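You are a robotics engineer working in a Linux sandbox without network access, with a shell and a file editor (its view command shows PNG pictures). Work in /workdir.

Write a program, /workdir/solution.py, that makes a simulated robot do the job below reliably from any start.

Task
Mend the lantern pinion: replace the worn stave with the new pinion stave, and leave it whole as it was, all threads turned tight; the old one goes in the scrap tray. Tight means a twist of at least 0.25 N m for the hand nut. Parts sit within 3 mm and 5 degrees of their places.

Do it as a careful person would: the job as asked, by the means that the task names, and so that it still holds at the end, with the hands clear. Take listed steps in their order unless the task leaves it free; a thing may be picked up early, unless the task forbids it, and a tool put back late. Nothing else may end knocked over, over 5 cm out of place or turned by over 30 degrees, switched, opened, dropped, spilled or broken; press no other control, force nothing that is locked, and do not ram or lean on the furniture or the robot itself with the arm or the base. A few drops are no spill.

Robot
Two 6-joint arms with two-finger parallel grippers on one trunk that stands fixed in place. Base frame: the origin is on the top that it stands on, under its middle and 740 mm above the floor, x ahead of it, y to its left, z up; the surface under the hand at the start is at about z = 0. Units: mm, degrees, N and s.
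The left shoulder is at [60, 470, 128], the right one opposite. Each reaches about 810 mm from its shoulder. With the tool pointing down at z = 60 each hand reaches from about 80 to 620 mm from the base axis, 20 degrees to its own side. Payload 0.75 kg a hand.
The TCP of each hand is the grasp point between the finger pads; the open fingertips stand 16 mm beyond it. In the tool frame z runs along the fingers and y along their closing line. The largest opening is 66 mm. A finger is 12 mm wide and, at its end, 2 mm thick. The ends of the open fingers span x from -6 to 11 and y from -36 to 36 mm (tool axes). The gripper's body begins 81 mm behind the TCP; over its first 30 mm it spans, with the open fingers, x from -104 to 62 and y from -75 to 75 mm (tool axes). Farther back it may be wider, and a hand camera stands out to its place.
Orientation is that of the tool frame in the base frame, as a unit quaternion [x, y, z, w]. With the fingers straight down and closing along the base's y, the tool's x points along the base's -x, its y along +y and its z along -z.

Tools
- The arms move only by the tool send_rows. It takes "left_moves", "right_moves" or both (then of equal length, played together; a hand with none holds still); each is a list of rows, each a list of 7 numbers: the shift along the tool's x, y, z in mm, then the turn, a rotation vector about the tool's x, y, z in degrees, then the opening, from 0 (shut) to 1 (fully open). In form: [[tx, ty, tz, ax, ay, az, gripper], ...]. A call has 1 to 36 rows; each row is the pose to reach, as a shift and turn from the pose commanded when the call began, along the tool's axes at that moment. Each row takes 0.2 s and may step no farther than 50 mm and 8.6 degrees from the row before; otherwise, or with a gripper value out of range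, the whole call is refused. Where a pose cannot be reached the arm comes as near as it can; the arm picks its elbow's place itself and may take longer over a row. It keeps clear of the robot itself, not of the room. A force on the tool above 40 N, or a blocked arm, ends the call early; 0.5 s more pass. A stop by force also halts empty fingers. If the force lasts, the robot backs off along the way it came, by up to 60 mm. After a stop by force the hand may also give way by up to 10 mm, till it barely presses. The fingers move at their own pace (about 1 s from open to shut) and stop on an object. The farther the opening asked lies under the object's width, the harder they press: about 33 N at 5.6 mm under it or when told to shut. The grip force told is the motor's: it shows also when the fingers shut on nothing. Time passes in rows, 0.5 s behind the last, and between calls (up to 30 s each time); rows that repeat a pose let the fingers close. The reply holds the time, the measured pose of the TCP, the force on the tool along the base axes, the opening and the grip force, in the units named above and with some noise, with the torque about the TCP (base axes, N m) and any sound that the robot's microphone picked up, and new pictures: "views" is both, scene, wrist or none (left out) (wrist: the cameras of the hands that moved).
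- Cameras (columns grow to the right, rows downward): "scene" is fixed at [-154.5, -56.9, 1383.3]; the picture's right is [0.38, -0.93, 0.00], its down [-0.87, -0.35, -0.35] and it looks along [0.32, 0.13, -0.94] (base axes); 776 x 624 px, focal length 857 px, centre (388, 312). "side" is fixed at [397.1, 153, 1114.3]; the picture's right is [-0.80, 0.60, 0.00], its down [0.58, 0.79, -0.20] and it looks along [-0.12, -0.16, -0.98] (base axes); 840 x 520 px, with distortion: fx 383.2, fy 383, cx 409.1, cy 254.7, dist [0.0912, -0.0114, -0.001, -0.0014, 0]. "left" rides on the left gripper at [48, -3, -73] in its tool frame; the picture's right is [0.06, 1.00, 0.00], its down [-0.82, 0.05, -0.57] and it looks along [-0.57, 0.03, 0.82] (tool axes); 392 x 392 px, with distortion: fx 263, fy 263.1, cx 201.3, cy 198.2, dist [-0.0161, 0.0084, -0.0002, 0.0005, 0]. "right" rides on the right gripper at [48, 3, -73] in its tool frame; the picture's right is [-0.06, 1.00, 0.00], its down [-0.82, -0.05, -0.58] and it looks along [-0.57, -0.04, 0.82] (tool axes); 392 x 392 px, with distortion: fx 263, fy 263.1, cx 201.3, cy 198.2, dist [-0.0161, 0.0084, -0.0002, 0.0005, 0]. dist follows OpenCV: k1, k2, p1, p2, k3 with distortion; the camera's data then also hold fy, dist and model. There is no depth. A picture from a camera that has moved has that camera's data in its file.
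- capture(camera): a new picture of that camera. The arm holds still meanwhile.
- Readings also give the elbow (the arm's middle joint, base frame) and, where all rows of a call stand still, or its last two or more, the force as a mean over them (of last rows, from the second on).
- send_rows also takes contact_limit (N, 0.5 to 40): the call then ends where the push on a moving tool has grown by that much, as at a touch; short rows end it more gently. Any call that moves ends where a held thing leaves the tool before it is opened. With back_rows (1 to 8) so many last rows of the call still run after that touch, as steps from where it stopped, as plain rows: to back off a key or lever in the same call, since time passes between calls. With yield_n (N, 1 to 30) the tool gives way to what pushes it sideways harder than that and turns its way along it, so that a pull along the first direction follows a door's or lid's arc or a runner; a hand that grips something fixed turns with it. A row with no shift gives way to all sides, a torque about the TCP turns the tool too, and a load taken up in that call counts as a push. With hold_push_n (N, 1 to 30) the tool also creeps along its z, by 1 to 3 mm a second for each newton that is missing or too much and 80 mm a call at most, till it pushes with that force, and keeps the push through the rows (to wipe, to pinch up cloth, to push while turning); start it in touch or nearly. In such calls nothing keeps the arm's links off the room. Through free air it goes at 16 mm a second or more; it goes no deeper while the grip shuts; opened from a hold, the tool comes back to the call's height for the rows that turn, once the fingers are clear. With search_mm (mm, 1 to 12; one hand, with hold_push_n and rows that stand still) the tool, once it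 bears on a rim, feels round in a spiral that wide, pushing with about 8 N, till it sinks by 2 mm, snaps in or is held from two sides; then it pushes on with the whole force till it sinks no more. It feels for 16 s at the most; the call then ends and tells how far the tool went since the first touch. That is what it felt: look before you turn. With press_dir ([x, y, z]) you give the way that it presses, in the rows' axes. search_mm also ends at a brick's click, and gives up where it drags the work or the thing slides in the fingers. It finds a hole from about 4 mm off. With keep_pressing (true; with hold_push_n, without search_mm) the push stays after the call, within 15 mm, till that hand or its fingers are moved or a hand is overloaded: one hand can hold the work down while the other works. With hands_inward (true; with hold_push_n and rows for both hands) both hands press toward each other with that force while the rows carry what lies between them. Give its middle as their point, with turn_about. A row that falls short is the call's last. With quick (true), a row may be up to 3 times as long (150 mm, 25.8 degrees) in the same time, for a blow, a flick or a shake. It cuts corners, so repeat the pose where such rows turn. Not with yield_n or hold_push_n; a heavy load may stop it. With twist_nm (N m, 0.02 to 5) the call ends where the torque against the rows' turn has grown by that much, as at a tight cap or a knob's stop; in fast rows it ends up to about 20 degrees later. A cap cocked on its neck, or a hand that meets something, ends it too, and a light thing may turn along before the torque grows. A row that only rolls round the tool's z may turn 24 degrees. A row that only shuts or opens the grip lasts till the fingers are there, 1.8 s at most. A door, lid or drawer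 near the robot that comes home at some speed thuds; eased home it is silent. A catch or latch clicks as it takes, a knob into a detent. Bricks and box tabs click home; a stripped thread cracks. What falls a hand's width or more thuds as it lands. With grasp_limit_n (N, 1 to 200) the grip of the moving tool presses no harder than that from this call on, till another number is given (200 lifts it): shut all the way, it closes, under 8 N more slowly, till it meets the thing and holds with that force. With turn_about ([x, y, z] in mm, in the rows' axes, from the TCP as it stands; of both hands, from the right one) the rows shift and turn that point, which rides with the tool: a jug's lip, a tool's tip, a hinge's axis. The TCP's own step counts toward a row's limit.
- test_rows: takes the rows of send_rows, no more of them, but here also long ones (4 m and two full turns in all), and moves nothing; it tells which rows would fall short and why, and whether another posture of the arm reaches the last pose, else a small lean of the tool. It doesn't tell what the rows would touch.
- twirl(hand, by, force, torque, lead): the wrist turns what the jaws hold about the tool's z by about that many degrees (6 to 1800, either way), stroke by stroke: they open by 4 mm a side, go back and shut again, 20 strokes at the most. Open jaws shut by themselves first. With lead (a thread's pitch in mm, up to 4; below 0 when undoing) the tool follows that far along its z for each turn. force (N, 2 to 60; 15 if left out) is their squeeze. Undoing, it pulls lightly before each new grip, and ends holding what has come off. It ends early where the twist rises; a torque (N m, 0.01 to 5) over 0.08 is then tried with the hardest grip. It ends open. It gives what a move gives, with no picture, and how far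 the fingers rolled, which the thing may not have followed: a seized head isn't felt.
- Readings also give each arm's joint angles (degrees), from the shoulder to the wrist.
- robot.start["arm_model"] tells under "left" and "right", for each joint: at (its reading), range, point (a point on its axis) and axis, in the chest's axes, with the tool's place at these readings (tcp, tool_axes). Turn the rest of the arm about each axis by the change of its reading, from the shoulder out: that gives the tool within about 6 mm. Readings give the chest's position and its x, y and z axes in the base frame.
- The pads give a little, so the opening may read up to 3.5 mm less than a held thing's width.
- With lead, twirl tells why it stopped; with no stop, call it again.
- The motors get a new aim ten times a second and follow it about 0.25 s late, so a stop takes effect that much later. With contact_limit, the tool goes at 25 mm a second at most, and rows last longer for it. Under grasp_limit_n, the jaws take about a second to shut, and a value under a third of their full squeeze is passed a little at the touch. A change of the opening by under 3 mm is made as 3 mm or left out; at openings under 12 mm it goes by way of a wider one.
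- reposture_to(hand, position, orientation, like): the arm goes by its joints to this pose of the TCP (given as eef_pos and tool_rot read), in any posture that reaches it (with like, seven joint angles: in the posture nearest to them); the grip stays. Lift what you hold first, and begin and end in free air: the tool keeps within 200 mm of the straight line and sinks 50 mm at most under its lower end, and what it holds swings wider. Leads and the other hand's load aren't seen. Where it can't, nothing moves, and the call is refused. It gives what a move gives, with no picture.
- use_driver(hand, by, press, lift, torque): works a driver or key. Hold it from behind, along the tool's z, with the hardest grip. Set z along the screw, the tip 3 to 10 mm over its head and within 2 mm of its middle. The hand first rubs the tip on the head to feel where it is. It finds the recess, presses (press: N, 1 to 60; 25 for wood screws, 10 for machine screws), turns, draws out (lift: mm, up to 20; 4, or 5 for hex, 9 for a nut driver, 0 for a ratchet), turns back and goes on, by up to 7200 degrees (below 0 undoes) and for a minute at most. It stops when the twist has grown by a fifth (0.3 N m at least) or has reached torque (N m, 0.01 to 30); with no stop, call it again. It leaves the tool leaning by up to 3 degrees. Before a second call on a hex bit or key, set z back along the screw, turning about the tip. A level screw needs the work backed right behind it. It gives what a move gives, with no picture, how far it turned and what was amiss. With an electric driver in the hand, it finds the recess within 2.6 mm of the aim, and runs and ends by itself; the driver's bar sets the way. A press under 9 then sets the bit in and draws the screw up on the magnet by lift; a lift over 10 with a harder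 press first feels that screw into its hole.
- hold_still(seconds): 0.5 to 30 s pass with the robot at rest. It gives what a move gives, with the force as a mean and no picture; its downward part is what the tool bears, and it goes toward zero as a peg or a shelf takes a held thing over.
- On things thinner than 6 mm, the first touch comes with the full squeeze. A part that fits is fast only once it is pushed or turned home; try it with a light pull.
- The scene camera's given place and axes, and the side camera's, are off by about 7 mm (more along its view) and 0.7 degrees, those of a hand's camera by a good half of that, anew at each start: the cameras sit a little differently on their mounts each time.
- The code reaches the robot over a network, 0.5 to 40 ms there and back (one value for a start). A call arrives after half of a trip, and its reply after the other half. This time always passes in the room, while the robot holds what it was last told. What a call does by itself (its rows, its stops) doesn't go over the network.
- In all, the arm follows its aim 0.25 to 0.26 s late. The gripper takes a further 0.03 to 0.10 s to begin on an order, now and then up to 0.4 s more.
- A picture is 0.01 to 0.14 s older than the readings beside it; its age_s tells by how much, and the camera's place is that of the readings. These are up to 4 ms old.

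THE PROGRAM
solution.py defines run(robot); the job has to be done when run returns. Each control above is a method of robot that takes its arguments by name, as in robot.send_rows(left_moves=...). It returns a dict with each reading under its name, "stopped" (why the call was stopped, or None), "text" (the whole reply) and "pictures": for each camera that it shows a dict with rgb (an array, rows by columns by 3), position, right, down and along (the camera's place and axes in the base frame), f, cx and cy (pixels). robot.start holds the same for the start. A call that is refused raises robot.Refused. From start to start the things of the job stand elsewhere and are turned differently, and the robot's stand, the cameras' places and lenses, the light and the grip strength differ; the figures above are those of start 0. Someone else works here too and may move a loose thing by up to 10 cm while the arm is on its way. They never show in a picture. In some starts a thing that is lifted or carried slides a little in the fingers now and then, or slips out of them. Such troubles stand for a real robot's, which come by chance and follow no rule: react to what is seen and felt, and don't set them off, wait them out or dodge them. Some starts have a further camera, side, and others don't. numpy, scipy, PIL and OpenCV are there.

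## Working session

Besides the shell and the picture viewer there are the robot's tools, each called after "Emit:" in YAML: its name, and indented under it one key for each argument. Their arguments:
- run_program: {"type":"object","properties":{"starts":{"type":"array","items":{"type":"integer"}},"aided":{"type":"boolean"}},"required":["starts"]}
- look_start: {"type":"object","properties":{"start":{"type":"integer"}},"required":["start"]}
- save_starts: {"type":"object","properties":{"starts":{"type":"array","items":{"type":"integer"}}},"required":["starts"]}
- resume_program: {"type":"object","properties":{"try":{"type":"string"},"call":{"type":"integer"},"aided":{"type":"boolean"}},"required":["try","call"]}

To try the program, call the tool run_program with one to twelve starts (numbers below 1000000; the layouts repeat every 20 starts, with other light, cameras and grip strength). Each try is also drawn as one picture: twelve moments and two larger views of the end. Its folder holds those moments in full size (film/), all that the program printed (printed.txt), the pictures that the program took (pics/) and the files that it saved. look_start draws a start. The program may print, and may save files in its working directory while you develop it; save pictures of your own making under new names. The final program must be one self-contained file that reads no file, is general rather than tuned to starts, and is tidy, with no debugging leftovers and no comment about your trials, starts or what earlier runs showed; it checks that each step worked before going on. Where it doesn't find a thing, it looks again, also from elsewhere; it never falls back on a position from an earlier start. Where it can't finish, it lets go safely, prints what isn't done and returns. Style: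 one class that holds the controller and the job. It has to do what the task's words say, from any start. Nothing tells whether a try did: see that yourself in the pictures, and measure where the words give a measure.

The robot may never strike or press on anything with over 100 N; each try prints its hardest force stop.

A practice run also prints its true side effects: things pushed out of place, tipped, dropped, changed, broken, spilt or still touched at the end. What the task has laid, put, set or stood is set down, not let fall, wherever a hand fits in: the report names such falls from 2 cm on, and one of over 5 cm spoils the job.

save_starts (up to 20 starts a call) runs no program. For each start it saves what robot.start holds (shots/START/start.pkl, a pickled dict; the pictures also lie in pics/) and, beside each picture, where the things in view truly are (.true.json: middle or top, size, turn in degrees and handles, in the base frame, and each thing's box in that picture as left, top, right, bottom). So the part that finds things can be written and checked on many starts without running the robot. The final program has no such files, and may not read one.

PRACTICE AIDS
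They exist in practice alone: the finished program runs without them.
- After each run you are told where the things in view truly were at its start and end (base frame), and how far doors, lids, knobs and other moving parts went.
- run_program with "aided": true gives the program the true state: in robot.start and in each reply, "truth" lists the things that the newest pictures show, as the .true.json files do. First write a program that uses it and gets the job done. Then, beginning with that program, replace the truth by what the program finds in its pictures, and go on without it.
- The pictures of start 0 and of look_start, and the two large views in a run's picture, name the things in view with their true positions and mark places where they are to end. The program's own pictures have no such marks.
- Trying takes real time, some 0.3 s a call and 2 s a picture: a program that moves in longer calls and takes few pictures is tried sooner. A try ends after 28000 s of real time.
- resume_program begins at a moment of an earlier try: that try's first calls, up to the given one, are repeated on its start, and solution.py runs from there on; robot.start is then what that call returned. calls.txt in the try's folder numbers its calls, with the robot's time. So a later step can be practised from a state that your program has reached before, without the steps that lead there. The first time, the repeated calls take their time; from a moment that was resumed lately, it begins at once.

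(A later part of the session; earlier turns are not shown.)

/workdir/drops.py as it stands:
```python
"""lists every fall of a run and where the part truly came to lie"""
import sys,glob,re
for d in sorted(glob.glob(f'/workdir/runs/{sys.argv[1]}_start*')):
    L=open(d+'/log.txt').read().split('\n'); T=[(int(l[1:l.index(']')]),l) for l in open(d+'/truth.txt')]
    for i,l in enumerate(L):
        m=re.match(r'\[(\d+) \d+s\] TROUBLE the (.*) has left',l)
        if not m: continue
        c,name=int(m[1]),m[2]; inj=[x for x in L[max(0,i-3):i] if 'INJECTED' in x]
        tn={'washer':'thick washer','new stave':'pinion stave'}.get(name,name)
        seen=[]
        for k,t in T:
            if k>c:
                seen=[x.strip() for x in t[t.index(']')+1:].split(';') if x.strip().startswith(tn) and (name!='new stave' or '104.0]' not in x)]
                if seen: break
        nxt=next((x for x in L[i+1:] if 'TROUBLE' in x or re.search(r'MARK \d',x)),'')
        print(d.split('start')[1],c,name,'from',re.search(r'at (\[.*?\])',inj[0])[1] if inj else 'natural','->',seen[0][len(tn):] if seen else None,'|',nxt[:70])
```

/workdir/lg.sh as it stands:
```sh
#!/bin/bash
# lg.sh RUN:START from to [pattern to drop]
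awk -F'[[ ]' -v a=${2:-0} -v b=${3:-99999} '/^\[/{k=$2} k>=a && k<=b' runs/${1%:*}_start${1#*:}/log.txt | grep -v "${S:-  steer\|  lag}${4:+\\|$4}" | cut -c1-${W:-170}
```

Emit:
run_program:
  starts: [168,169,170,171,172,173,174,175,176,177,178,179]
  aided: true

```text
start 168: the program ran to its end; ended at 2194 s after 1564 calls; force stops 0; side effects: none; picture: runs/033_start168/film.png
truly, at the start (base frame, mm): pinion stave middle [300.0, -245.0, 55.0], turned -90.0 degrees; pinion stave middle [290.0, -81.0, 104.0], turned -90.0 degrees; pinion stave middle [326.0, -61.0, 104.0], turned -90.0 degrees; pinion stave middle [326.0, -20.0, 104.0], turned -90.0 degrees; pinion stave middle [290.0, 1.0, 104.0], turned -90.0 degrees; pinion stave middle [254.0, -20.0, 104.0], turned -90.0 degrees; top disc middle [290.0, -40.0, 151.0], turned -90.0 degrees; thick washer middle [290.0, -40.0, 172.0], turned -90.0 degrees; hand nut middle [290.0, -40.0, 185.0], turned -90.0 degrees; thread cap middle [290.0, -40.0, 206.0], turned -90.0 degrees; worn stave middle [254.0, -61.0, 104.0], turned -90.0 degrees; scrap tray top [260.0, 230.0, 16.0], turned -90.0 degrees; scrap tray middle [260.0, 230.0, 28.0], turned -90.0 degrees
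truly, at the end (base frame, mm): pinion stave middle [300.0, -245.0, 55.0], turned -90.0 degrees; pinion stave middle [290.0, -81.0, 104.0], turned -90.0 degrees; pinion stave middle [325.0, -61.0, 104.0], turned -90.0 degrees; pinion stave middle [325.0, -20.0, 104.0], turned -90.0 degrees; pinion stave middle [290.0, 1.0, 104.0], turned -90.0 degrees; pinion stave middle [254.0, -20.0, 104.0], turned -90.0 degrees; top disc middle [445.0, -128.0, 29.0], turned -116.0 degrees; thick washer middle [465.0, -360.0, 16.0], turned -143.0 degrees; hand nut middle [466.0, -279.0, 21.0], turned 145.0 degrees; thread cap middle [202.0, -186.0, 22.0], turned -83.0 degrees; worn stave middle [294.0, -389.0, 20.0], turned -131.0 degrees; scrap tray top [260.0, 230.0, 16.0], turned -90.0 degrees; scrap tray middle [260.0, 230.0, 28.0], turned -90.0 degrees; pinion leaflet middle [642.0, 242.0, 133.0], turned -88.0 degrees
the worn stave has left the fingers. | the worn stave can't be gripped as it has to be. | Stopped, as the worn stave can't be gripped as it has to be. Not done: scrapping the worn stave; putting in th

start 169: the program ran to its end; ended at 881 s after 500 calls; force stops 0; side effects: none; picture: runs/033_start169/film.png
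truly, at the start (base frame, mm): pinion stave middle [300.0, -245.0, 55.0], turned -90.0 degrees; pinion stave middle [290.0, -81.0, 104.0], turned -90.0 degrees; pinion stave middle [326.0, -61.0, 104.0], turned -90.0 degrees; pinion stave middle [326.0, -20.0, 104.0], turned -90.0 degrees; pinion stave middle [290.0, 1.0, 104.0], turned -90.0 degrees; pinion stave middle [254.0, -20.0, 104.0], turned -90.0 degrees; top disc middle [290.0, -40.0, 151.0], turned -90.0 degrees; thick washer middle [290.0, -40.0, 172.0], turned -90.0 degrees; hand nut middle [290.0, -40.0, 185.0], turned -90.0 degrees; thread cap middle [290.0, -40.0, 206.0], turned -90.0 degrees; worn stave middle [254.0, -61.0, 104.0], turned -90.0 degrees; scrap tray top [260.0, 230.0, 16.0], turned -90.0 degrees; pinion stand middle [290.0, -40.0, 109.0], turned -90.0 degrees; pinion repair board middle [345.0, -40.0, 12.0], turned -90.0 degrees; scrap tray middle [260.0, 230.0, 28.0], turned -90.0 degrees
truly, at the end (base frame, mm): pinion stave middle [254.0, -141.0, 55.0], turned -91.0 degrees; pinion stave middle [290.0, -81.0, 104.0], turned -90.0 degrees; pinion stave middle [326.0, -61.0, 104.0], turned -90.0 degrees; pinion stave middle [325.0, -20.0, 104.0], turned -90.0 degrees; pinion stave middle [290.0, 1.0, 104.0], turned -90.0 degrees; pinion stave middle [254.0, -20.0, 104.0], turned -90.0 degrees; top disc middle [445.0, -127.0, 29.0], turned -116.0 degrees; thick washer middle [465.0, -350.0, 16.0], turned -142.0 degrees; hand nut middle [466.0, -267.0, 21.0], turned 146.0 degrees; thread cap middle [215.0, -181.0, 22.0], turned -94.0 degrees; worn stave middle [259.0, 230.0, 25.0], turned 1.0 degrees; scrap tray top [260.0, 230.0, 16.0], turned -90.0 degrees; scrap tray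 middle [260.0, 230.0, 28.0], turned -90.0 degrees
the new stave has left the fingers. | no hand gets at the new stave. | Stopped, as no hand gets at the new stave. Not done: putting in the new stave; putting in the top disc; puttin

start 170: the program ran to its end; ended at 1867 s after 844 calls; force stops 0; side effects: none; picture: runs/033_start170/film.png
truly, at the start (base frame, mm): pinion stave middle [300.0, -295.0, 55.0], turned -90.0 degrees; pinion stave middle [290.0, -131.0, 104.0], turned -90.0 degrees; pinion stave middle [326.0, -110.0, 104.0], turned -90.0 degrees; pinion stave middle [326.0, -69.0, 104.0], turned -90.0 degrees; pinion stave middle [290.0, -49.0, 104.0], turned -90.0 degrees; pinion stave middle [255.0, -69.0, 104.0], turned -90.0 degrees; top disc middle [290.0, -90.0, 151.0], turned -90.0 degrees; thick washer middle [290.0, -90.0, 172.0], turned -90.0 degrees; hand nut middle [290.0, -90.0, 185.0], turned -90.0 degrees; thread cap middle [290.0, -90.0, 206.0], turned -90.0 degrees; worn stave middle [255.0, -110.0, 104.0], turned -90.0 degrees; scrap tray top [260.0, 180.0, 16.0], turned -90.0 degrees; pinion stand middle [290.0, -90.0, 109.0], turned -90.0 degrees; pinion repair board middle [345.0, -90.0, 12.0], turned -90.0 degrees; scrap tray middle [260.0, 180.0, 28.0], turned -90.0 degrees
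truly, at the end (base frame, mm): pinion stave middle [254.0, -110.0, 104.0], turned -60.0 degrees; pinion stave middle [290.0, -131.0, 104.0], turned -90.0 degrees; pinion stave middle [325.0, -110.0, 104.0], turned -90.0 degrees; pinion stave middle [325.0, -69.0, 104.0], turned -90.0 degrees; pinion stave middle [290.0, -49.0, 104.0], turned -90.0 degrees; pinion stave middle [254.0, -69.0, 104.0], turned -90.0 degrees; top disc middle [430.0, -165.0, 29.0], turned -162.0 degrees; thick washer middle [223.0, -240.0, 16.0], turned -103.0 degrees; hand nut middle [466.0, -359.0, 21.0], turned 135.0 degrees; thread cap middle [466.0, -288.0, 22.0], turned -132.0 degrees; worn stave middle [259.0, 183.0, 25.0], turned 180.0 degrees; scrap tray top [260.0, 180.0, 16.0], turned -90.0 degrees; scrap tray middle [260.0, 180.0, 28.0], turned -90.0 degrees
the top disc has left the fingers. | the top disc is nowhere to be seen. | Stopped, as the top disc is nowhere to be seen. Not done: putting in the top disc; putting in the washer; putt

start 171: the program ran to its end; ended at 1398 s after 1104 calls; force stops 1, the hardest at 40 N; side effects: none; picture: runs/033_start171/film.png
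truly, at the start (base frame, mm): pinion stave middle [300.0, -245.0, 55.0], turned -90.0 degrees; pinion stave middle [290.0, -81.0, 104.0], turned -90.0 degrees; pinion stave middle [326.0, -60.0, 104.0], turned -90.0 degrees; pinion stave middle [326.0, -19.0, 104.0], turned -90.0 degrees; pinion stave middle [290.0, 1.0, 104.0], turned -90.0 degrees; pinion stave middle [255.0, -19.0, 104.0], turned -90.0 degrees; top disc middle [290.0, -40.0, 151.0], turned -90.0 degrees; thick washer middle [290.0, -40.0, 172.0], turned -90.0 degrees; hand nut middle [290.0, -40.0, 185.0], turned -90.0 degrees; thread cap middle [290.0, -40.0, 206.0], turned -90.0 degrees; worn stave middle [255.0, -60.0, 104.0], turned -90.0 degrees; scrap tray top [260.0, 230.0, 16.0], turned -90.0 degrees; pinion stand middle [290.0, -40.0, 109.0], turned -90.0 degrees; pinion repair board middle [345.0, -40.0, 12.0], turned -90.0 degrees; scrap tray middle [260.0, 230.0, 28.0], turned -90.0 degrees
truly, at the end (base frame, mm): pinion stave middle [235.0, -99.0, 91.0], turned -86.0 degrees; pinion stave middle [290.0, -81.0, 104.0], turned -89.0 degrees; pinion stave middle [325.0, -60.0, 104.0], turned -89.0 degrees; pinion stave middle [325.0, -19.0, 104.0], turned -90.0 degrees; pinion stave middle [255.0, -61.0, 104.0], turned 36.0 degrees; pinion stave middle [254.0, -20.0, 104.0], turned -89.0 degrees; top disc middle [290.0, -40.0, 151.0], turned -89.0 degrees; thick washer middle [289.0, -41.0, 172.0], turned -90.0 degrees; hand nut middle [290.0, -40.0, 185.0], turned 149.0 degrees; thread cap middle [290.0, -40.0, 206.0], turned -88.0 degrees; worn stave middle [253.0, 228.0, 24.0], turned -1.0 degrees; scrap tray top [260.0, 230.0, 16.0], turned -90.0 degrees; scrap tray middle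 [260.0, 230.0, 28.0], turned -90.0 degrees
the top disc has left the fingers. | the new stave has left the fingers. | The pinion is mended.

start 172: the program ran to its end; ended at 1329 s after 1148 calls; force stops 1, the hardest at 40 N; side effects: pinion worn was dropped, not set down; picture: runs/033_start172/film.png
truly, at the start (base frame, mm): pinion stave middle [300.0, -245.0, 55.0], turned -90.0 degrees; pinion stave middle [290.0, -81.0, 104.0], turned -90.0 degrees; pinion stave middle [326.0, -60.0, 104.0], turned -90.0 degrees; pinion stave middle [326.0, -19.0, 104.0], turned -90.0 degrees; pinion stave middle [290.0, 1.0, 104.0], turned -90.0 degrees; pinion stave middle [255.0, -19.0, 104.0], turned -90.0 degrees; top disc middle [290.0, -40.0, 151.0], turned -90.0 degrees; thick washer middle [290.0, -40.0, 172.0], turned -90.0 degrees; hand nut middle [290.0, -40.0, 185.0], turned -90.0 degrees; thread cap middle [290.0, -40.0, 206.0], turned -90.0 degrees; worn stave middle [255.0, -60.0, 104.0], turned -90.0 degrees; scrap tray top [260.0, 230.0, 16.0], turned -90.0 degrees; pinion stand middle [290.0, -40.0, 109.0], turned -90.0 degrees; pinion repair board middle [345.0, -40.0, 12.0], turned -90.0 degrees; scrap tray middle [260.0, 230.0, 28.0], turned -90.0 degrees
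truly, at the end (base frame, mm): pinion stave middle [254.0, -62.0, 104.0], turned -73.0 degrees; pinion stave middle [290.0, -82.0, 104.0], turned -90.0 degrees; pinion stave middle [325.0, -61.0, 104.0], turned -90.0 degrees; pinion stave middle [325.0, -20.0, 104.0], turned -90.0 degrees; pinion stave middle [289.0, 0.0, 104.0], turned -90.0 degrees; pinion stave middle [254.0, -20.0, 104.0], turned -91.0 degrees; top disc middle [289.0, -41.0, 151.0], turned -89.0 degrees; thick washer middle [290.0, -42.0, 172.0], turned -83.0 degrees; hand nut middle [289.0, -41.0, 185.0], turned 163.0 degrees; thread cap middle [289.0, -41.0, 206.0], turned -48.0 degrees; worn stave middle [269.0, 233.0, 25.0], turned -148.0 degrees; scrap tray top [260.0, 230.0, 16.0], turned -90.0 degrees; scrap tray middle [260.0, 230.0, 28.0], turned -90.0 degrees; pinion leaflet middle [643.0, 249.0, 133.0], turned -90.0 degrees
truly, parts that move: yellow gift box front wall turns from 90 (shut) to 0 (open) degrees: -0 at the start, -0 to -0 on the way, -0 at the end
the worn stave has left the fingers. | the washer has left the fingers. | The pinion is mended.

start 173: the program ran to its end; ended at 1254 s after 688 calls; force stops 0; side effects: none; picture: runs/033_start173/film.png
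truly, at the start (base frame, mm): pinion stave middle [300.0, -145.0, 55.0], turned -90.0 degrees; pinion stave middle [290.0, 19.0, 104.0], turned -90.0 degrees; pinion stave middle [326.0, 39.0, 104.0], turned -90.0 degrees; pinion stave middle [326.0, 80.0, 104.0], turned -90.0 degrees; pinion stave middle [290.0, 101.0, 104.0], turned -90.0 degrees; pinion stave middle [254.0, 80.0, 104.0], turned -90.0 degrees; top disc middle [290.0, 60.0, 151.0], turned -90.0 degrees; thick washer middle [290.0, 60.0, 172.0], turned -90.0 degrees; hand nut middle [290.0, 60.0, 185.0], turned -90.0 degrees; thread cap middle [290.0, 60.0, 206.0], turned -90.0 degrees; worn stave middle [254.0, 39.0, 104.0], turned -90.0 degrees; scrap tray top [260.0, 330.0, 16.0], turned -90.0 degrees; scrap tray middle [260.0, 330.0, 28.0], turned -90.0 degrees; pinion stand middle [290.0, 60.0, 109.0], turned -90.0 degrees; pinion repair board middle [345.0, 60.0, 12.0], turned -90.0 degrees
truly, at the end (base frame, mm): pinion stave middle [397.0, 360.0, 20.0], turned 12.0 degrees; pinion stave middle [290.0, 19.0, 104.0], turned -90.0 degrees; pinion stave middle [325.0, 40.0, 104.0], turned -90.0 degrees; pinion stave middle [325.0, 81.0, 104.0], turned -90.0 degrees; pinion stave middle [290.0, 101.0, 104.0], turned -90.0 degrees; pinion stave middle [254.0, 81.0, 104.0], turned -90.0 degrees; top disc middle [425.0, 219.0, 29.0], turned -57.0 degrees; thick washer middle [454.0, 101.0, 16.0], turned -66.0 degrees; hand nut middle [226.0, 198.0, 21.0], turned 180.0 degrees; thread cap middle [313.0, 199.0, 22.0], turned -70.0 degrees; worn stave middle [262.0, 331.0, 25.0], turned 180.0 degrees; scrap tray top [260.0, 330.0, 16.0], turned -90.0 degrees; scrap tray middle [260.0, 330.0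, 28.0], turned -90.0 degrees; pinion leaflet middle [635.0, 332.0, 133.0], turned -90.0 degrees
the new stave has left the fingers. | the left hand finds no free way. | Stopped, as the left hand finds no free way. Not done: putting in the new stave; putting in the top disc; putt

start 174: the program ran to its end; ended at 1258 s after 1054 calls; force stops 0; side effects: none; picture: runs/033_start174/film.png
truly, at the start (base frame, mm): pinion stave middle [300.0, -295.0, 55.0], turned -90.0 degrees; pinion stave middle [290.0, -131.0, 104.0], turned -90.0 degrees; pinion stave middle [326.0, -111.0, 104.0], turned -90.0 degrees; pinion stave middle [326.0, -70.0, 104.0], turned -90.0 degrees; pinion stave middle [290.0, -49.0, 104.0], turned -90.0 degrees; pinion stave middle [254.0, -70.0, 104.0], turned -90.0 degrees; top disc middle [290.0, -90.0, 151.0], turned -90.0 degrees; thick washer middle [290.0, -90.0, 172.0], turned -90.0 degrees; hand nut middle [290.0, -90.0, 185.0], turned -90.0 degrees; thread cap middle [290.0, -90.0, 206.0], turned -90.0 degrees; worn stave middle [254.0, -111.0, 104.0], turned -90.0 degrees; scrap tray top [260.0, 180.0, 16.0], turned -90.0 degrees; pinion stand middle [290.0, -90.0, 109.0], turned -90.0 degrees; pinion repair board middle [345.0, -90.0, 12.0], turned -90.0 degrees
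truly, at the end (base frame, mm): pinion stave middle [254.0, -112.0, 104.0], turned -74.0 degrees; pinion stave middle [289.0, -132.0, 104.0], turned -90.0 degrees; pinion stave middle [325.0, -111.0, 104.0], turned -89.0 degrees; pinion stave middle [325.0, -70.0, 104.0], turned -89.0 degrees; pinion stave middle [289.0, -50.0, 104.0], turned -90.0 degrees; pinion stave middle [254.0, -70.0, 104.0], turned -90.0 degrees; top disc middle [289.0, -90.0, 151.0], turned -89.0 degrees; thick washer middle [288.0, -91.0, 172.0], turned -101.0 degrees; hand nut middle [289.0, -91.0, 185.0], turned 100.0 degrees; thread cap middle [289.0, -91.0, 206.0], turned -100.0 degrees; worn stave middle [259.0, 180.0, 25.0], turned -179.0 degrees; scrap tray top [260.0, 180.0, 16.0], turned -90.0 degrees; scrap tray middle [260.0, 180.0, 28.0], turned -90.0 degrees
the top disc has left the fingers. | the hand nut has left the fingers. | The pinion is mended.

start 175: the program ran to its end; ended at 1928 s after 735 calls; force stops 0; side effects: none; picture: runs/033_start175/film.png
truly, at the start (base frame, mm): pinion stave middle [300.0, -245.0, 55.0], turned -90.0 degrees; pinion stave middle [290.0, -81.0, 104.0], turned -90.0 degrees; pinion stave middle [326.0, -61.0, 104.0], turned -90.0 degrees; pinion stave middle [326.0, -20.0, 104.0], turned -90.0 degrees; pinion stave middle [290.0, 1.0, 104.0], turned -90.0 degrees; pinion stave middle [254.0, -20.0, 104.0], turned -90.0 degrees; top disc middle [290.0, -40.0, 151.0], turned -90.0 degrees; thick washer middle [290.0, -40.0, 172.0], turned -90.0 degrees; hand nut middle [290.0, -40.0, 185.0], turned -90.0 degrees; thread cap middle [290.0, -40.0, 206.0], turned -90.0 degrees; worn stave middle [254.0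, -61.0, 104.0], turned -90.0 degrees; scrap tray top [260.0, 230.0, 16.0], turned -90.0 degrees; pinion stand middle [290.0, -40.0, 109.0], turned -90.0 degrees; pinion repair board middle [345.0, -40.0, 12.0], turned -90.0 degrees; scrap tray middle [260.0, 230.0, 28.0], turned -90.0 degrees
truly, at the end (base frame, mm): pinion stave middle [340.0, -416.0, 21.0], turned 141.0 degrees; pinion stave middle [289.0, -82.0, 104.0], turned -89.0 degrees; pinion stave middle [325.0, -61.0, 104.0], turned -89.0 degrees; pinion stave middle [325.0, -20.0, 104.0], turned -89.0 degrees; pinion stave middle [290.0, 0.0, 104.0], turned -91.0 degrees; pinion stave middle [254.0, -20.0, 104.0], turned -89.0 degrees; top disc middle [445.0, -129.0, 29.0], turned -116.0 degrees; thick washer middle [357.0, -462.0, 16.0], turned 16.0 degrees; hand nut middle [215.0, -178.0, 21.0], turned -178.0 degrees; thread cap middle [453.0, -240.0, 22.0], turned -128.0 degrees; worn stave middle [58.0, 13.0, 8.0], turned 37.0 degrees; scrap tray top [260.0, 230.0, 16.0], turned -90.0 degrees; pinion stand middle [290.0, -41.0, 109.0], turned -90.0 degrees; pinion repair board middle [345.0, -40.0, 12.0], turned -90.0 degrees; scrap tray middle [260.0, 230.0, 28.0], turned -90.0 degrees
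truly, parts that move: yellow gift box front wall turns from 90 (shut) to 0 (open) degrees: -0 at the start, -0 to -0 on the way, -0 at the end; yellow gift box left front ear turns from 90 (shut) to 0 (open) degrees: -0 at the start, -0 to -0 on the way, -0 at the end
the washer has left the fingers. | the washer isn't where it was. | the top disc has left the fingers. | the worn stave has left the fingers. | no hand gets at the worn stave. | too many troubles

start 176: the program ran to its end; ended at 1275 s after 1051 calls; force stops 0; side effects: none; picture: runs/033_start176/film.png
truly, at the start (base frame, mm): pinion stave middle [300.0, -245.0, 55.0], turned -90.0 degrees; pinion stave middle [290.0, -81.0, 104.0], turned -90.0 degrees; pinion stave middle [326.0, -61.0, 104.0], turned -90.0 degrees; pinion stave middle [326.0, -20.0, 104.0], turned -90.0 degrees; pinion stave middle [290.0, 1.0, 104.0], turned -90.0 degrees; pinion stave middle [254.0, -20.0, 104.0], turned -90.0 degrees; top disc middle [290.0, -40.0, 151.0], turned -90.0 degrees; thick washer middle [290.0, -40.0, 172.0], turned -90.0 degrees; hand nut middle [290.0, -40.0, 185.0], turned -90.0 degrees; thread cap middle [290.0, -40.0, 206.0], turned -90.0 degrees; worn stave middle [254.0, -61.0, 104.0], turned -90.0 degrees; scrap tray top [260.0, 230.0, 16.0], turned -90.0 degrees; pinion stand middle [290.0, -40.0, 109.0], turned -90.0 degrees; pinion repair board middle [345.0, -40.0, 12.0], turned -90.0 degrees; scrap tray middle [260.0, 230.0, 28.0], turned -90.0 degrees
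truly, at the end (base frame, mm): pinion stave middle [254.0, -61.0, 104.0], turned -126.0 degrees; pinion stave middle [289.0, -82.0, 104.0], turned -90.0 degrees; pinion stave middle [325.0, -62.0, 104.0], turned -90.0 degrees; pinion stave middle [325.0, -20.0, 104.0], turned -90.0 degrees; pinion stave middle [290.0, 0.0, 104.0], turned -90.0 degrees; pinion stave middle [254.0, -20.0, 104.0], turned -90.0 degrees; top disc middle [289.0, -41.0, 151.0], turned -90.0 degrees; thick washer middle [288.0, -41.0, 172.0], turned -96.0 degrees; hand nut middle [289.0, -41.0, 185.0], turned 142.0 degrees; thread cap middle [289.0, -41.0, 206.0], turned -140.0 degrees; worn stave middle [260.0, 231.0, 25.0], turned -180.0 degrees; scrap tray top [260.0, 230.0, 16.0], turned -90.0 degrees; scrap tray middle [260.0, 230.0, 28.0], turned -90.0 degrees
the new stave has left the fingers. | the washer has left the fingers. | The pinion is mended.

start 177: the program ran to its end; ended at 1345 s after 1118 calls; force stops 0; side effects: none; picture: runs/033_start177/film.png
truly, at the start (base frame, mm): pinion stave middle [300.0, -245.0, 55.0], turned -90.0 degrees; pinion stave middle [290.0, -81.0, 104.0], turned -90.0 degrees; pinion stave middle [326.0, -61.0, 104.0], turned -90.0 degrees; pinion stave middle [326.0, -20.0, 104.0], turned -90.0 degrees; pinion stave middle [290.0, 1.0, 104.0], turned -90.0 degrees; pinion stave middle [254.0, -20.0, 104.0], turned -90.0 degrees; top disc middle [290.0, -40.0, 151.0], turned -90.0 degrees; thick washer middle [290.0, -40.0, 172.0], turned -90.0 degrees; hand nut middle [290.0, -40.0, 185.0], turned -90.0 degrees; thread cap middle [290.0, -40.0, 206.0], turned -90.0 degrees; worn stave middle [254.0,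 -61.0, 104.0], turned -90.0 degrees; scrap tray top [260.0, 230.0, 16.0], turned -90.0 degrees; scrap tray middle [260.0, 230.0, 28.0], turned -90.0 degrees
truly, at the end (base frame, mm): pinion stave middle [253.0, -61.0, 104.0], turned -72.0 degrees; pinion stave middle [289.0, -82.0, 104.0], turned -90.0 degrees; pinion stave middle [324.0, -61.0, 104.0], turned -90.0 degrees; pinion stave middle [324.0, -20.0, 104.0], turned -90.0 degrees; pinion stave middle [289.0, 0.0, 104.0], turned -90.0 degrees; pinion stave middle [253.0, -20.0, 104.0], turned -90.0 degrees; top disc middle [288.0, -41.0, 151.0], turned -90.0 degrees; thick washer middle [288.0, -41.0, 172.0], turned -100.0 degrees; hand nut middle [289.0, -41.0, 185.0], turned 98.0 degrees; thread cap middle [289.0, -41.0, 206.0], turned -48.0 degrees; worn stave middle [265.0, 231.0, 25.0], turned 180.0 degrees; scrap tray top [260.0, 230.0, 16.0], turned -90.0 degrees; scrap tray middle [260.0, 230.0, 28.0], turned -90.0 degrees; pinion leaflet middle [645.0, 238.0, 133.0], turned -89.0 degrees
the worn stave has left the fingers. | the hand nut has left the fingers. | The pinion is mended.

start 178: the program ran to its end; ended at 1588 s after 656 calls; force stops 0; side effects: none; picture: runs/033_start178/film.png
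truly, at the start (base frame, mm): pinion stave middle [300.0, -245.0, 55.0], turned -90.0 degrees; pinion stave middle [290.0, -81.0, 104.0], turned -90.0 degrees; pinion stave middle [326.0, -60.0, 104.0], turned -90.0 degrees; pinion stave middle [326.0, -19.0, 104.0], turned -90.0 degrees; pinion stave middle [290.0, 1.0, 104.0], turned -90.0 degrees; pinion stave middle [255.0, -19.0, 104.0], turned -90.0 degrees; top disc middle [290.0, -40.0, 151.0], turned -90.0 degrees; thick washer middle [290.0, -40.0, 172.0], turned -90.0 degrees; hand nut middle [290.0, -40.0, 185.0], turned -90.0 degrees; thread cap middle [290.0, -40.0, 206.0], turned -90.0 degrees; worn stave middle [255.0, -60.0, 104.0], turned -90.0 degrees; scrap tray top [260.0, 230.0, 16.0], turned -90.0 degrees; pinion stand middle [290.0, -40.0, 109.0], turned -90.0 degrees; pinion repair board middle [345.0, -40.0, 12.0], turned -90.0 degrees; scrap tray middle [260.0, 230.0, 28.0], turned -90.0 degrees
truly, at the end (base frame, mm): pinion stave middle [300.0, -245.0, 55.0], turned -90.0 degrees; pinion stave middle [286.0, -84.0, 105.0], turned -89.0 degrees; pinion stave middle [277.0, -51.0, 83.0], turned 59.0 degrees; pinion stave middle [320.0, -19.0, 105.0], turned -86.0 degrees; pinion stave middle [290.0, 1.0, 104.0], turned -90.0 degrees; pinion stave middle [254.0, -20.0, 104.0], turned -90.0 degrees; top disc middle [434.0, -59.0, 29.0], turned -116.0 degrees; thick washer middle [464.0, -348.0, 16.0], turned -141.0 degrees; hand nut middle [467.0, -267.0, 21.0], turned 146.0 degrees; thread cap middle [213.0, -180.0, 22.0], turned -94.0 degrees; worn stave middle [254.0, -61.0, 104.0], turned -87.0 degrees; scrap tray top [260.0, 230.0, 16.0], turned -90.0 degrees; scrap tray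 middle [260.0, 230.0, 28.0], turned -90.0 degrees
the top disc has left the fingers. | the top disc is nowhere to be seen. | Stopped, as the top disc is nowhere to be seen. Not done: taking off the top disc; finding the worn stave; scr

start 179: the program ran to its end; ended at 1427 s after 1213 calls; force stops 1, the hardest at 40 N; side effects: none; picture: runs/033_start179/film.png
truly, at the start (base frame, mm): pinion stave middle [300.0, -195.0, 55.0], turned -90.0 degrees; pinion stave middle [290.0, -31.0, 104.0], turned -90.0 degrees; pinion stave middle [326.0, -11.0, 104.0], turned -90.0 degrees; pinion stave middle [326.0, 30.0, 104.0], turned -90.0 degrees; pinion stave middle [290.0, 51.0, 104.0], turned -90.0 degrees; pinion stave middle [254.0, 30.0, 104.0], turned -90.0 degrees; top disc middle [290.0, 10.0, 151.0], turned -90.0 degrees; thick washer middle [290.0, 10.0, 172.0], turned -90.0 degrees; hand nut middle [290.0, 10.0, 185.0], turned -90.0 degrees; thread cap middle [290.0, 10.0, 206.0], turned -90.0 degrees; worn stave middle [254.0, -11.0, 104.0], turned -90.0 degrees; scrap tray top [260.0, 280.0, 16.0], turned -90.0 degrees; pinion stand middle [290.0, 10.0, 109.0], turned -90.0 degrees; scrap tray middle [260.0, 280.0, 28.0], turned -90.0 degrees; pinion repair board middle [345.0, 10.0, 12.0], turned -90.0 degrees
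truly, at the end (base frame, mm): pinion stave middle [253.0, -9.0, 104.0], turned -57.0 degrees; pinion stave middle [289.0, -30.0, 104.0], turned -90.0 degrees; pinion stave middle [325.0, -10.0, 104.0], turned -91.0 degrees; pinion stave middle [325.0, 32.0, 104.0], turned -90.0 degrees; pinion stave middle [290.0, 52.0, 104.0], turned -90.0 degrees; pinion stave middle [254.0, 32.0, 104.0], turned -90.0 degrees; top disc middle [289.0, 12.0, 151.0], turned -91.0 degrees; thick washer middle [289.0, 12.0, 172.0], turned -91.0 degrees; hand nut middle [289.0, 11.0, 185.0], turned 22.0 degrees; thread cap middle [289.0, 11.0, 206.0], turned -91.0 degrees; worn stave middle [260.0, 281.0, 25.0], turned 180.0 degrees; scrap tray top [260.0, 280.0, 16.0], turned -90.0 degrees; scrap tray middle [260.0, 280.0, 28.0], turned -90.0 degrees; pinion leaflet middle [635.0, 284.0, 133.0], turned -90.0 degrees
the new stave has left the fingers. | the top disc has left the fingers. | The pinion is mended.
```

```bash
cd /workdir && python3 drops.py 033; grep -h INJECTED runs/033_*/log.txt | cut -c1-150
```

```text
168 395 worn stave from [252. -64.  88.] ->  [229.0, -179.0, 21.0] 28.0 90 | [610 879s] TROUBLE the worn stave can't be gripped as it has to be
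169 471 new stave from [ 298. -250.   40.] ->  [254.0, -141.0, 55.0] -91.0 1 | [488 680s] TROUBLE no hand gets at the new stave
170 571 top disc from [ 449. -184.   42.] ->  [430.0, -165.0, 29.0] -162.0 180 | [623 880s] TROUBLE the top disc is nowhere to be seen
171 348 top disc from [288. -37. 221.] ->  [426.0, -104.0, 29.0] -109.0 0 | [365 477s] MARK 6 call 365
171 488 new stave from [ 299. -240.   39.] ->  [235.0, -99.0, 91.0] -86.0 0 | [581 804s] MARK 9 call 581
172 435 worn stave from [225. 275. 177.] ->  [269.0, 233.0, 25.0] -148.0 90 | [453 590s] MARK 8 call 453
172 721 washer from [ 468. -346.   39.] ->  [305.0, -79.0, 154.0] -73.0 0 | [874 1001s] MARK 11 call 874
173 500 new stave from [ 297. -142.   39.] ->  [85.0, 35.0, 9.0] -51.0 90 | [633 1113s] TROUBLE the left hand finds no free way
174 564 top disc from [ 445. -180.   18.] ->  [445.0, -180.0, 29.0] -120.0 0 | [687 827s] MARK 10 call 687
174 828 hand nut from [289. -90. 205.] ->  [290.0, -90.0, 195.0] 120.0 0 | [841 994s] MARK 12 call 841
175 267 washer from natural ->  [357.0, -462.0, 16.0] 16.0 180 | [294 453s] TROUBLE the washer isn't where it was
175 399 top disc from [290. -42. 221.] ->  [290.0, -41.0, 151.0] -90.0 0 | [482 815s] MARK 6 call 482
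175 526 worn stave from [254. -63.  92.] ->  [60.0, 11.0, 8.0] 37.0 90 | [638 1393s] TROUBLE the worn stave has left the fingers
175 638 worn stave from natural ->  [58.0, 13.0, 8.0] 37.0 90 | [719 1832s] TROUBLE no hand gets at the worn stave
176 493 new stave from [ 298. -247.   39.] -> None | [510 672s] MARK 9 call 510
176 661 washer from [ 462. -322.   39.] ->  [468.0, -317.0, 16.0] -138.0 0 | [770 935s] MARK 11 call 770
177 403 worn stave from [253. -59.  88.] ->  [265.0, 106.0, 21.0] -162.0 90 | [487 652s] MARK 8 call 487
177 807 hand nut from [ 316. -174.   36.] ->  [301.0, -155.0, 21.0] 153.0 0 | [910 1079s] MARK 12 call 910
178 334 top disc from [283. -43. 221.] ->  [434.0, -59.0, 29.0] -116.0 180 | [388 588s] TROUBLE the top disc is nowhere to be seen
179 506 new stave from [ 297. -193.   37.] ->  [301.0, -195.0, 55.0] -69.0 2 | [618 775s] MARK 9 call 618
179 693 top disc from [286.   9. 195.] ->  [290.0, 10.0, 151.0] -90.0 0 | [848 1000s] MARK 10 call 848
[395 494s] INJECTED ('worn stave', 'off') at [252. -64.  88.] -> [246.8, -10.7, 241.9] 0.0
[471 629s] INJECTED ('new stave', 'on') at [ 298. -250.   40.] -> [233.5, -119.5, 195.6] 0.0
[571 713s] INJECTED ('top disc', 'on') at [ 449. -184.   42.] -> [329.9, -95.1, 277.1] 0.0
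[348 449s] INJECTED ('top disc', 'off') at [288. -37. 221.] -> [448.5, -129.8, 123.3] 0.0
[488 654s] INJECTED ('new stave', 'on') at [ 299. -240.   39.] -> [258.8, -57.9, 168.7] 0.0
[435 536s] INJECTED ('worn stave', 'off') at [225. 275. 177.] -> [256.1, 244.2, 215.9] 0.0
[721 836s] INJECTED ('washer', 'on') at [ 468. -346.   39.] -> [293.8, -43.6, 253.7] 0.0
[500 660s] INJECTED ('new stave', 'on') at [ 297. -142.   39.] -> [244.5, 26.6, 179.9] 0.0
[564 704s] INJECTED ('top disc', 'on') at [ 445. -180.   18.] -> [446.0, -177.7, 62.4] 34.6
[828 970s] INJECTED ('hand nut', 'on') at [289. -90. 205.] -> [288.9, -88.0, 224.4] 0.0
[399 722s] INJECTED ('top disc', 'off') at [290. -42. 221.] -> [328.8, -53.4, 277.9] 0.0
[526 861s] INJECTED ('worn stave', 'off') at [254. -63.  92.] -> [219.3, 229.4, 274.2] 0.0
[493 636s] INJECTED ('new stave', 'on') at [ 298. -247.   39.] -> [254.6, -59.8, 171.7] 0.0
[661 816s] INJECTED ('washer', 'on') at [ 462. -322.   39.] -> [457.9, -280.7, 87.2] 0.0
[403 504s] INJECTED ('worn stave', 'off') at [253. -59.  88.] -> [188.5, 168.7, 323.0] 0.0
[807 961s] INJECTED ('hand nut', 'on') at [ 316. -174.   36.] -> [309.3, -131.6, 216.6] 0.0
[334 440s] INJECTED ('top disc', 'off') at [283. -43. 221.] -> [346.1, -67.4, 282.5] 0.0
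[506 662s] INJECTED ('new stave', 'on') at [ 297. -193.   37.] -> [294.4, -157.8, 141.2] 0.0
[693 855s] INJECTED ('top disc', 'on') at [286.   9. 195.] -> [293.4, 16.3, 225.5] 0.0
```

```bash
cd /workdir && a=$(grep "INJECTED ('new" runs/033_start171/log.txt | sed 's/^\[\([0-9]*\).*/\1/'); ./lg.sh 033:171 $((a-3)) $((a+110)) "route\|look" | cut -c1-190
```

```text
[488 654s] INJECTED ('new stave', 'on') at [ 299. -240.   39.] -> [258.8, -57.9, 168.7] 0.0
[488 661s] TROUBLE the new stave has left the fingers
[488 661s] MARK t2 call 488
[499 670s] chosen right [ 191. -182.  273.] yaw 65 lean 15 cost room ease [ 1.  25.  43.9]
[501 674s] spy new stave True 21 61 credit [0.25] [ -0.    0.    1.  251.7 -55.9  61. ]
[501 674s] spy new stave False 0 0 credit [0.] [   0.     0.     1.   387.4 -267.2   12. ]
[501 674s] spy new stave False 56 61 credit [0.84] [ -0.   -0.    1.  282.9 -82.8  71.9]
[501 674s] spy new stave False 19 22 credit [0.78] [   1.     0.     0.   266.9 -116.5   20.2]
[501 674s] chosen right [ 269. -109.  212.] yaw 60 lean 0 cost room ease [ 3.2 25.  34.7]
[503 686s] spy new stave True 10 61 credit [0.09 0.22] [ -0.    0.    1.  251.7 -55.8  61.1]
[503 686s] spy new stave False 34 60 credit [0.38 0.27] [ -0.    0.    1.  300.1 -88.2  72.1]
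[503 686s] spy new stave False 23 46 credit [0.41 0.34] [   0.6    0.8    0.   260.  -112.1  153.1]
[503 686s] chosen right [ 315. -167.  107.] yaw 95 lean 15 cost room ease [ 7.  25.  43.6]
[505 692s] spy new stave True 11 61 credit [0.1 0.2] [ -0.    0.    1.  251.4 -55.5  62. ]
[505 692s] spy new stave False 37 63 credit [0.48 0.37] [  0.   -0.    1.  290.6 -89.   72.2]
[505 692s] spy new stave False 22 50 credit [0.36 0.32] [   1.     0.1   -0.   289.3 -120.3   55.1]
[505 692s] chosen right [ 237. -215.  240.] yaw 55 lean 0 cost room ease [ 0. 25. 34.]
[507 699s] spy new stave True 10 59 credit [0.09] [  0.   -0.    1.  252.5 -55.7  61.3]
[507 699s] spy new stave False 9 60 credit [0.1] [   0.     0.     1.   297.7 -293.    12. ]
[507 699s] spy new stave False 33 39 credit [0.77] [ -0.   -0.    1.  284.8  -9.6  71.9]
[507 699s] spy new stave False 6 8 credit [0.52] [  0.3   0.9   0.1 305.9 -38.   82.2]
[507 699s] chosen right [247. -47. 202.] yaw 44 lean 15 cost room ease [ 3.7 25.  52. ]
[509 712s] spy new stave True 10 60 credit [0.07 0.2 ] [  0.    0.    1.  253.2 -54.6  61.4]
[509 712s] spy new stave False 30 52 credit [0.54 0.82] [ -0.   -0.    1.  282.7   1.2  71.8]
[509 712s] spy new stave False 10 17 credit [0.48 0.3 ] [  0.8   0.6  -0.  244.2 -24.2  82.1]
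[509 712s] found new stave False [  0.    0.    1.  281.5  -0.5  71.7]
      true [290.0, 1.0, 104.0] yaw -90.0 tilt 0
[509 712s] chosen right [252. -56. 137.] yaw 60 lean 14 cost room ease [ 0.3  7.8 46.9]
[510 722s] chosen left [252. -56. 137.] yaw -10 lean 18 cost room ease [ 3.5  6.6 28.7]
[510 722s] chosen left [282.  -0. 148.] yaw -130 lean 18 cost room ease [ 3.3  5.6 37.5]
[510 722s] chosen left [252. -56. 137.] yaw -10 lean 18 cost room ease [ 2.8  6.6 28.7]
[512 732s] part new stave 41 59 [4.0, 27.0, 19.5] [ 6.7  6.6 -0. ] [0.2 0.  0. ] [288.3   6.1  71.7]
      true [290.0, 1.0, 104.0] yaw -90.0 tilt 0
[516 735s] part new stave 34 59 [21.5, 19.5, 9.0] [0.1 0.1 0.2] [ 0.1  0.  -0. ] [288.4   6.   72. ]
      true [290.0, 1.0, 104.0] yaw -90.0 tilt 0
[531 748s] held new stave (25, 43) (34, 43) True [ 0.8 -1.8 -9.9] [-1.2 -0.9  0. ] at [288.8   4.7  85.3] 1.5 -0.1
      true [290.0, 0.0, 127.0] yaw -84.0 tilt 2
[531 748s] chosen left [252. -55. 147.] yaw -11 lean 17 cost room ease [ 2.8  8.  30.1]
[531 748s] chosen right [ 131. -201.  160.] yaw 50 lean 40 cost room ease [ 8.2 25.  30.3]
[537 768s] held new stave (78, 105) (78, 105) False [-0.8 -0.9 -0.7] [-0.3  0.3  0. ] at [253.2 -57.   93.4] 0.6 119.7
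      true [255.0, -62.0, 136.0] yaw 36.0 tilt 1
[546 776s] held new stave (69, 104) (69, 104) False [-0.4 -0.1 -0.7] [ 0.2  0.1 -0. ] at [252.7 -55.7  82.3] 0.4 119.6
      true [255.0, -60.0, 126.0] yaw 35.0 tilt 0
[572 796s] inserted [-0.7  1.   0.6] [-2.1  5.1 -0.7]
[581 804s] part new stave 85 121 [67.0] [-0.2  0.3  0.7] [-0.2 -0.  -0. ] [251.8 -56.3  61.7]
      true [254.0, -61.0, 104.0] yaw 35.0 tilt 0
[581 804s] MARK 9 call 581
[582 813s] chosen right [288. -35. 170.] yaw 67 lean 14 cost room ease [ 0.2  8.  37.4]
[582 813s] chosen right [ 424. -100.   48.] yaw 63 lean 14 cost room ease [ 0.9  8.  39.9]
[582 813s] chosen right [288. -35. 170.] yaw 82 lean 14 cost room ease [ 1.   8.  36.1]
[584 819s] part top disc 195 200 [192.5, 187.5, 175.5] [-0.5 -0.4  0.5] [0.  0.1 0.6] [ 423.5 -101.    12.5]
      true [426.0, -104.0, 29.0] yaw -109.0 tilt 0
[591 825s] part top disc 192 198 [189.0, 184.0, 172.0] [-0.3 -0.2  0.1] [-0.   0.2  0. ] [ 423.4 -101.4   12.6]
      true [426.0, -104.0, 29.0] yaw -109.0 tilt 0
```

```bash
cd /workdir && for d in runs/0[123]*; do [ -f $d/log.txt ] || continue; grep -H "left the tool\|has left the fingers\|INJECTED" $d/log.txt | awk -v d=$d '/INJECTED/{split($0,a,"[[ ]"); inj=a[2]; next} /TROUBLE/{split($0,a,"[[ ]"); if (a[2]!=inj) print}' ; done | cut -c1-140; ls runs | cut -c1-3 | uniq -c | tr '\n' ' '
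```

```text
runs/020_start19/log.txt:[206 314s] TROUBLE the hand nut has left the fingers
runs/021_start33/log.txt:[219 322s] TROUBLE the hand nut has left the fingers
runs/021_start39/log.txt:[200 288s] TROUBLE the hand nut has left the fingers
runs/026_start39/log.txt:[248 363s] TROUBLE the washer has left the fingers
runs/028_start59/log.txt:[216 312s] TROUBLE the hand nut has left the fingers
runs/028_start59/log.txt:[602 770s] TROUBLE the top disc has left the fingers
runs/029_start110/log.txt:[181 318s] TROUBLE the hand nut has left the fingers
runs/029_start116/log.txt:[285 437s] TROUBLE the hand nut has left the fingers
runs/031_start140/log.txt:[574 771s] TROUBLE the hand nut has left the fingers
runs/031_start152/log.txt:[752 1058s] TROUBLE the hand nut has left the fingers
runs/031_start155/log.txt:[729 1176s] TROUBLE the hand nut has left the fingers
runs/032_start165/log.txt:[270 383s] TROUBLE the washer has left the fingers
runs/033_start175/log.txt:[267 379s] TROUBLE the washer has left the fingers
runs/033_start175/log.txt:[638 1393s] TROUBLE the worn stave has left the fingers
      1 002       2 003       4 004       2 005       1 006       1 007       1 008       1 009       1 010       1 011       1 012       1 013       1 014       1 015       1 016       1 017       6 018       8 019       4 020       8 021       1 022       1 023       1 024       1 025       8 026       4 027       8 028       8 029       8 030       8 031       8 032      12 033 
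```

```bash
cd /workdir && ./lg.sh 033:168 395 612 "route\|look\|spy\|true\|part " | cut -c1-170 | head -60; echo; ./lg.sh 033:169 471 490 "route\|look\|spy" | cut -c1-170 | head -20; echo; ./lg.sh 033:173 500 690 "look\|spy\|true" | cut -c1-170 | tail -42
```

```text
[395 494s] INJECTED ('worn stave', 'off') at [252. -64.  88.] -> [246.8, -10.7, 241.9] 0.0
[395 504s] TROUBLE the worn stave has left the fingers
[395 504s] MARK t1 call 395
[403 511s] chosen right [ 161. -183.  205.] yaw 69 lean 30 cost room ease [ 4.7 25.  37.4]
[405 514s] chosen left [241. 137. 233.] yaw -61 lean 0 cost room ease [ 0.  25.  33.5]
[407 530s] chosen left [325.  -2. 196.] yaw -104 lean 15 cost room ease [ 4.3 25.  38. ]
[409 547s] chosen left [432. -11.  86.] yaw -96 lean 30 cost room ease [ 8.  25.  28.1]
[411 553s] chosen left [132. 147. 221.] yaw -76 lean 0 cost room ease [ 0.  25.  37.5]
[413 561s] chosen left [181. -30. 146.] yaw -76 lean 30 cost room ease [15.4 22.5 28.9]
[415 582s] found worn stave False [  -0.5    0.9    0.   245.6 -219.8   19. ]
[416 592s] chosen right [ 164. -261.  256.] yaw 62 lean 0 cost room ease [ 0. 25. 30.]
[418 596s] chosen right [ 142. -241.   98.] yaw 43 lean 30 cost room ease [ 4.3 25.  27.6]
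[420 603s] found thread cap False [   0.     0.     1.   206.  -187.5   12. ]
[422 608s] chosen right [ 213. -157.   30.] yaw 104 lean -10 cost room ease [15.3  3.  48.5]
[453 641s] held worn stave (1, 30) (5, 30) False [ 0.  -0.   0.2] [ 0.  -0.1 -0. ] at [ 244.7 -219.2   45.7] 89.8 -171.6
[453 641s] chosen right [ 314. -407.   33.] yaw -42 lean -10 cost room ease [ 4.7 12.  43. ]
[456 656s] held worn stave (4, 30) (7, 29) False [ 0.1 -0.   0.2] [ 0.1 -0.1 -0. ] at [ 249.8 -370.6   49.7] 89.6 102.3
[482 676s] chosen right [ 204. -416.  246.] yaw 18 lean 0 cost room ease [ 0.  25.  26.7]
[484 680s] chosen right [ 240. -366.  113.] yaw -21 lean 15 cost room ease [ 3.3 25.  37.5]
[486 705s] found worn stave False [  -0.7    0.7    0.   325.1 -418.1   20.5]
[487 710s] chosen right [ 317. -411.   28.] yaw -42 lean -40 cost room ease [ 7.3  6.6 39.5]
[515 738s] held worn stave (41, 44) (43, 48) False [-0.2  0.4 -0.1] [ 0.4 -0.1  0. ] at [ 263.  -360.2   46.6] 89.7 148.8
[515 738s] chosen right [ 315. -415.   28.] yaw -42 lean -40 cost room ease [ 4.7 12.  37.5]
[517 742s] held worn stave (42, 44) (44, 48) False [ 0.   0.1 -0. ] [ 0.1 -0.   0. ] at [ 258.4 -365.7   50. ] 89.9 116.4
[545 763s] chosen right [ 204. -416.  246.] yaw 18 lean 0 cost room ease [ 0.  25.  26.7]
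[547 768s] chosen right [ 257. -442.  112.] yaw 58 lean 15 cost room ease [ 3.3 25.  35.7]
[549 791s] found worn stave False [  -0.7    0.7    0.   322.8 -422.2   19.8]
[550 797s] chosen right [ 314. -415.   27.] yaw -42 lean -40 cost room ease [ 7.3  6.  39.3]
[579 827s] held worn stave (47, 50) (46, 50) False [ 3.   0.5 -0. ] [ 0.4 -2.5 -0. ] at [ 260.8 -364.6   43.2] 88.1 -34.8
[579 827s] chosen right [ 314. -414.   30.] yaw -42 lean -40 cost room ease [ 4.7 12.  37.3]
[581 832s] held worn stave (46, 50) (46, 50) False [0.1 0.  0. ] [ 0.  -0.2  0. ] at [ 258.2 -365.1   50. ] 88.1 -55.0
[606 851s] chosen right [ 203. -416.  246.] yaw 18 lean 0 cost room ease [ 0.  25.  26.5]
[608 856s] chosen right [ 256. -442.  112.] yaw 58 lean 15 cost room ease [ 3.2 25.  35.6]
[610 879s] found worn stave False [  -0.7    0.7    0.   322.  -422.9   19.7]
[610 879s] TROUBLE the worn stave can't be gripped as it has to be
[610 879s] MARK t2 call 610

[471 629s] INJECTED ('new stave', 'on') at [ 298. -250.   40.] -> [233.5, -119.5, 195.6] 0.0
[471 634s] TROUBLE the new stave has left the fingers
[471 634s] MARK t1 call 471
[481 643s] chosen right [ 185. -199.  273.] yaw 65 lean 0 cost room ease [ 0.  25.  27.2]
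[483 646s] chosen right [258. -58. 256.] yaw 64 lean 0 cost room ease [ 4.  25.  19.7]
[485 660s] chosen right [167. -90. 104.] yaw 29 lean 15 cost room ease [ 8.3 25.  43.1]
[487 666s] found new stave False [   0.     1.     0.   210.9 -130.3   19.4]
      true [254.0, -141.0, 55.0] yaw -91.0 tilt 1
[488 680s] TROUBLE no hand gets at the new stave
[488 680s] MARK t2 call 488
[490 717s] TROUBLE no hand gets at the new stave
[490 717s] MARK t3 call 490

[635 1123s] route right [ 281. -146.  160.] [0 1] [0.] [40. 40.] 1
[637 1130s] route left [239.  35. 165.] [ 0 18  3  1] [ 0.2 15.5  2.6] [-10.  10.] 28
[637 1130s] TROUBLE the left hand finds no free way
[637 1130s] MARK t3 call 637
[637 1130s] route right [ 351. -470.  330.] [0 1] [0.] [40. 40.] 1
[639 1140s] held new stave (33, 36) (28, 36) False [ 0.1 -0.  -0.1] [-0.  -0.1  0. ] at [48.2  6.1 39.9] 89.3 -93.9
[639 1140s] chosen left [239.  35. 130.] yaw -150 lean -50 cost room ease [ 4.5  8.  26.6]
[639 1140s] chosen right [ 281. -146.  160.] yaw 100 lean 40 cost room ease [ 8.9 25.  37.8]
[639 1140s] route right [ 281. -146.  160.] [0 1] [0.] [40. 40.] 1
[641 1147s] route left [239.  35. 165.] [ 0 18  3  1] [ 0.  15.6  2.6] [-10.  10.] 30
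[641 1147s] TROUBLE the left hand finds no free way
[641 1147s] MARK t4 call 641
[641 1147s] route right [ 351. -470.  330.] [0 1] [0.] [40. 40.] 1
[643 1157s] held new stave (31, 36) (28, 36) False [0.  0.  0.1] [ 0. -0.  0.] at [48.1  5.7 41.4] 89.2 -90.6
[643 1157s] chosen left [239.  35. 130.] yaw -150 lean -50 cost room ease [ 4.5  8.  26.7]
[643 1157s] chosen right [ 281. -146.  160.] yaw 100 lean 40 cost room ease [ 8.9 25.  37.7]
[643 1157s] route right [ 281. -146.  160.] [0 1] [0.] [40. 40.] 1
[645 1164s] route left [239.  35. 165.] [ 0 18  3  1] [ 0.  15.5  2.5] [-11.  10.] 26
[645 1164s] TROUBLE the left hand finds no free way
[645 1164s] MARK t5 call 645
[645 1164s] route right [ 351. -470.  330.] [0 1] [0.] [40. 40.] 1
[647 1174s] held new stave (31, 36) (32, 38) False [-0.3 -0.  -0.1] [-0.   0.2  0. ] at [48.1  5.7 42.6] 89.0 -96.6
[647 1174s] chosen left [239.  35. 130.] yaw -150 lean -51 cost room ease [ 4.5  8.  26.6]
[647 1174s] chosen right [ 281. -146.  160.] yaw 100 lean 40 cost room ease [ 8.9 25.  37.7]
[647 1174s] route right [ 281. -146.  160.] [0 1] [0.] [40. 40.] 1
[649 1181s] route left [239.  35. 165.] [ 0 18  3  1] [ 0.  15.2  2.5] [-11.  10.] 30
[649 1181s] TROUBLE the left hand finds no free way
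[649 1181s] MARK t6 call 649
[649 1181s] route right [ 351. -470.  330.] [0 1] [0.] [40. 40.] 1
[651 1191s] held new stave (30, 36) (29, 37) False [-0.1  0.1  0.1] [0.  0.1 0. ] at [48.2  5.8 43.3] 88.8 -98.2
[651 1191s] chosen left [239.  35. 130.] yaw -150 lean -51 cost room ease [ 4.5  8.  26.6]
[651 1191s] chosen right [ 281. -146.  160.] yaw 100 lean 40 cost room ease [ 8.9 25.  37.7]
[651 1191s] route right [ 281. -146.  160.] [0 1] [0.] [40. 40.] 1
[653 1199s] route left [239.  35. 165.] [ 0 18  3  1] [ 0.  14.9  2.5] [-10.  10.] 28
[653 1199s] TROUBLE the left hand finds no free way
[653 1199s] MARK t7 call 653
[654 1203s] held new stave (32, 36) (34, 44) False [ 0.  -0.  -0.1] [-0. -0. -0.] at [48.1  5.6 43.6] 88.8 -97.1
[654 1203s] chosen left [384. 386.  32.] yaw -78 lean 39 cost room ease [ 2.3 12.  35.1]
[654 1203s] route left [384. 386.  64.] [ 0 13 27  1] [0. 0. 0.] [-11.  36.] 37
[657 1220s] held new stave (33, 36) (29, 38) False [ 0.1 -0.2 -0.4] [-0.2 -0.1 -0. ] at [394.2 314.6  49.6] 89.7 -158.1
[686 1242s] route left [351. 470. 330.] [0 1] [0.] [40. 40.] 1
[687 1248s] route right [ 351. -470.  330.] [0 1] [0.] [40. 40.] 1
```

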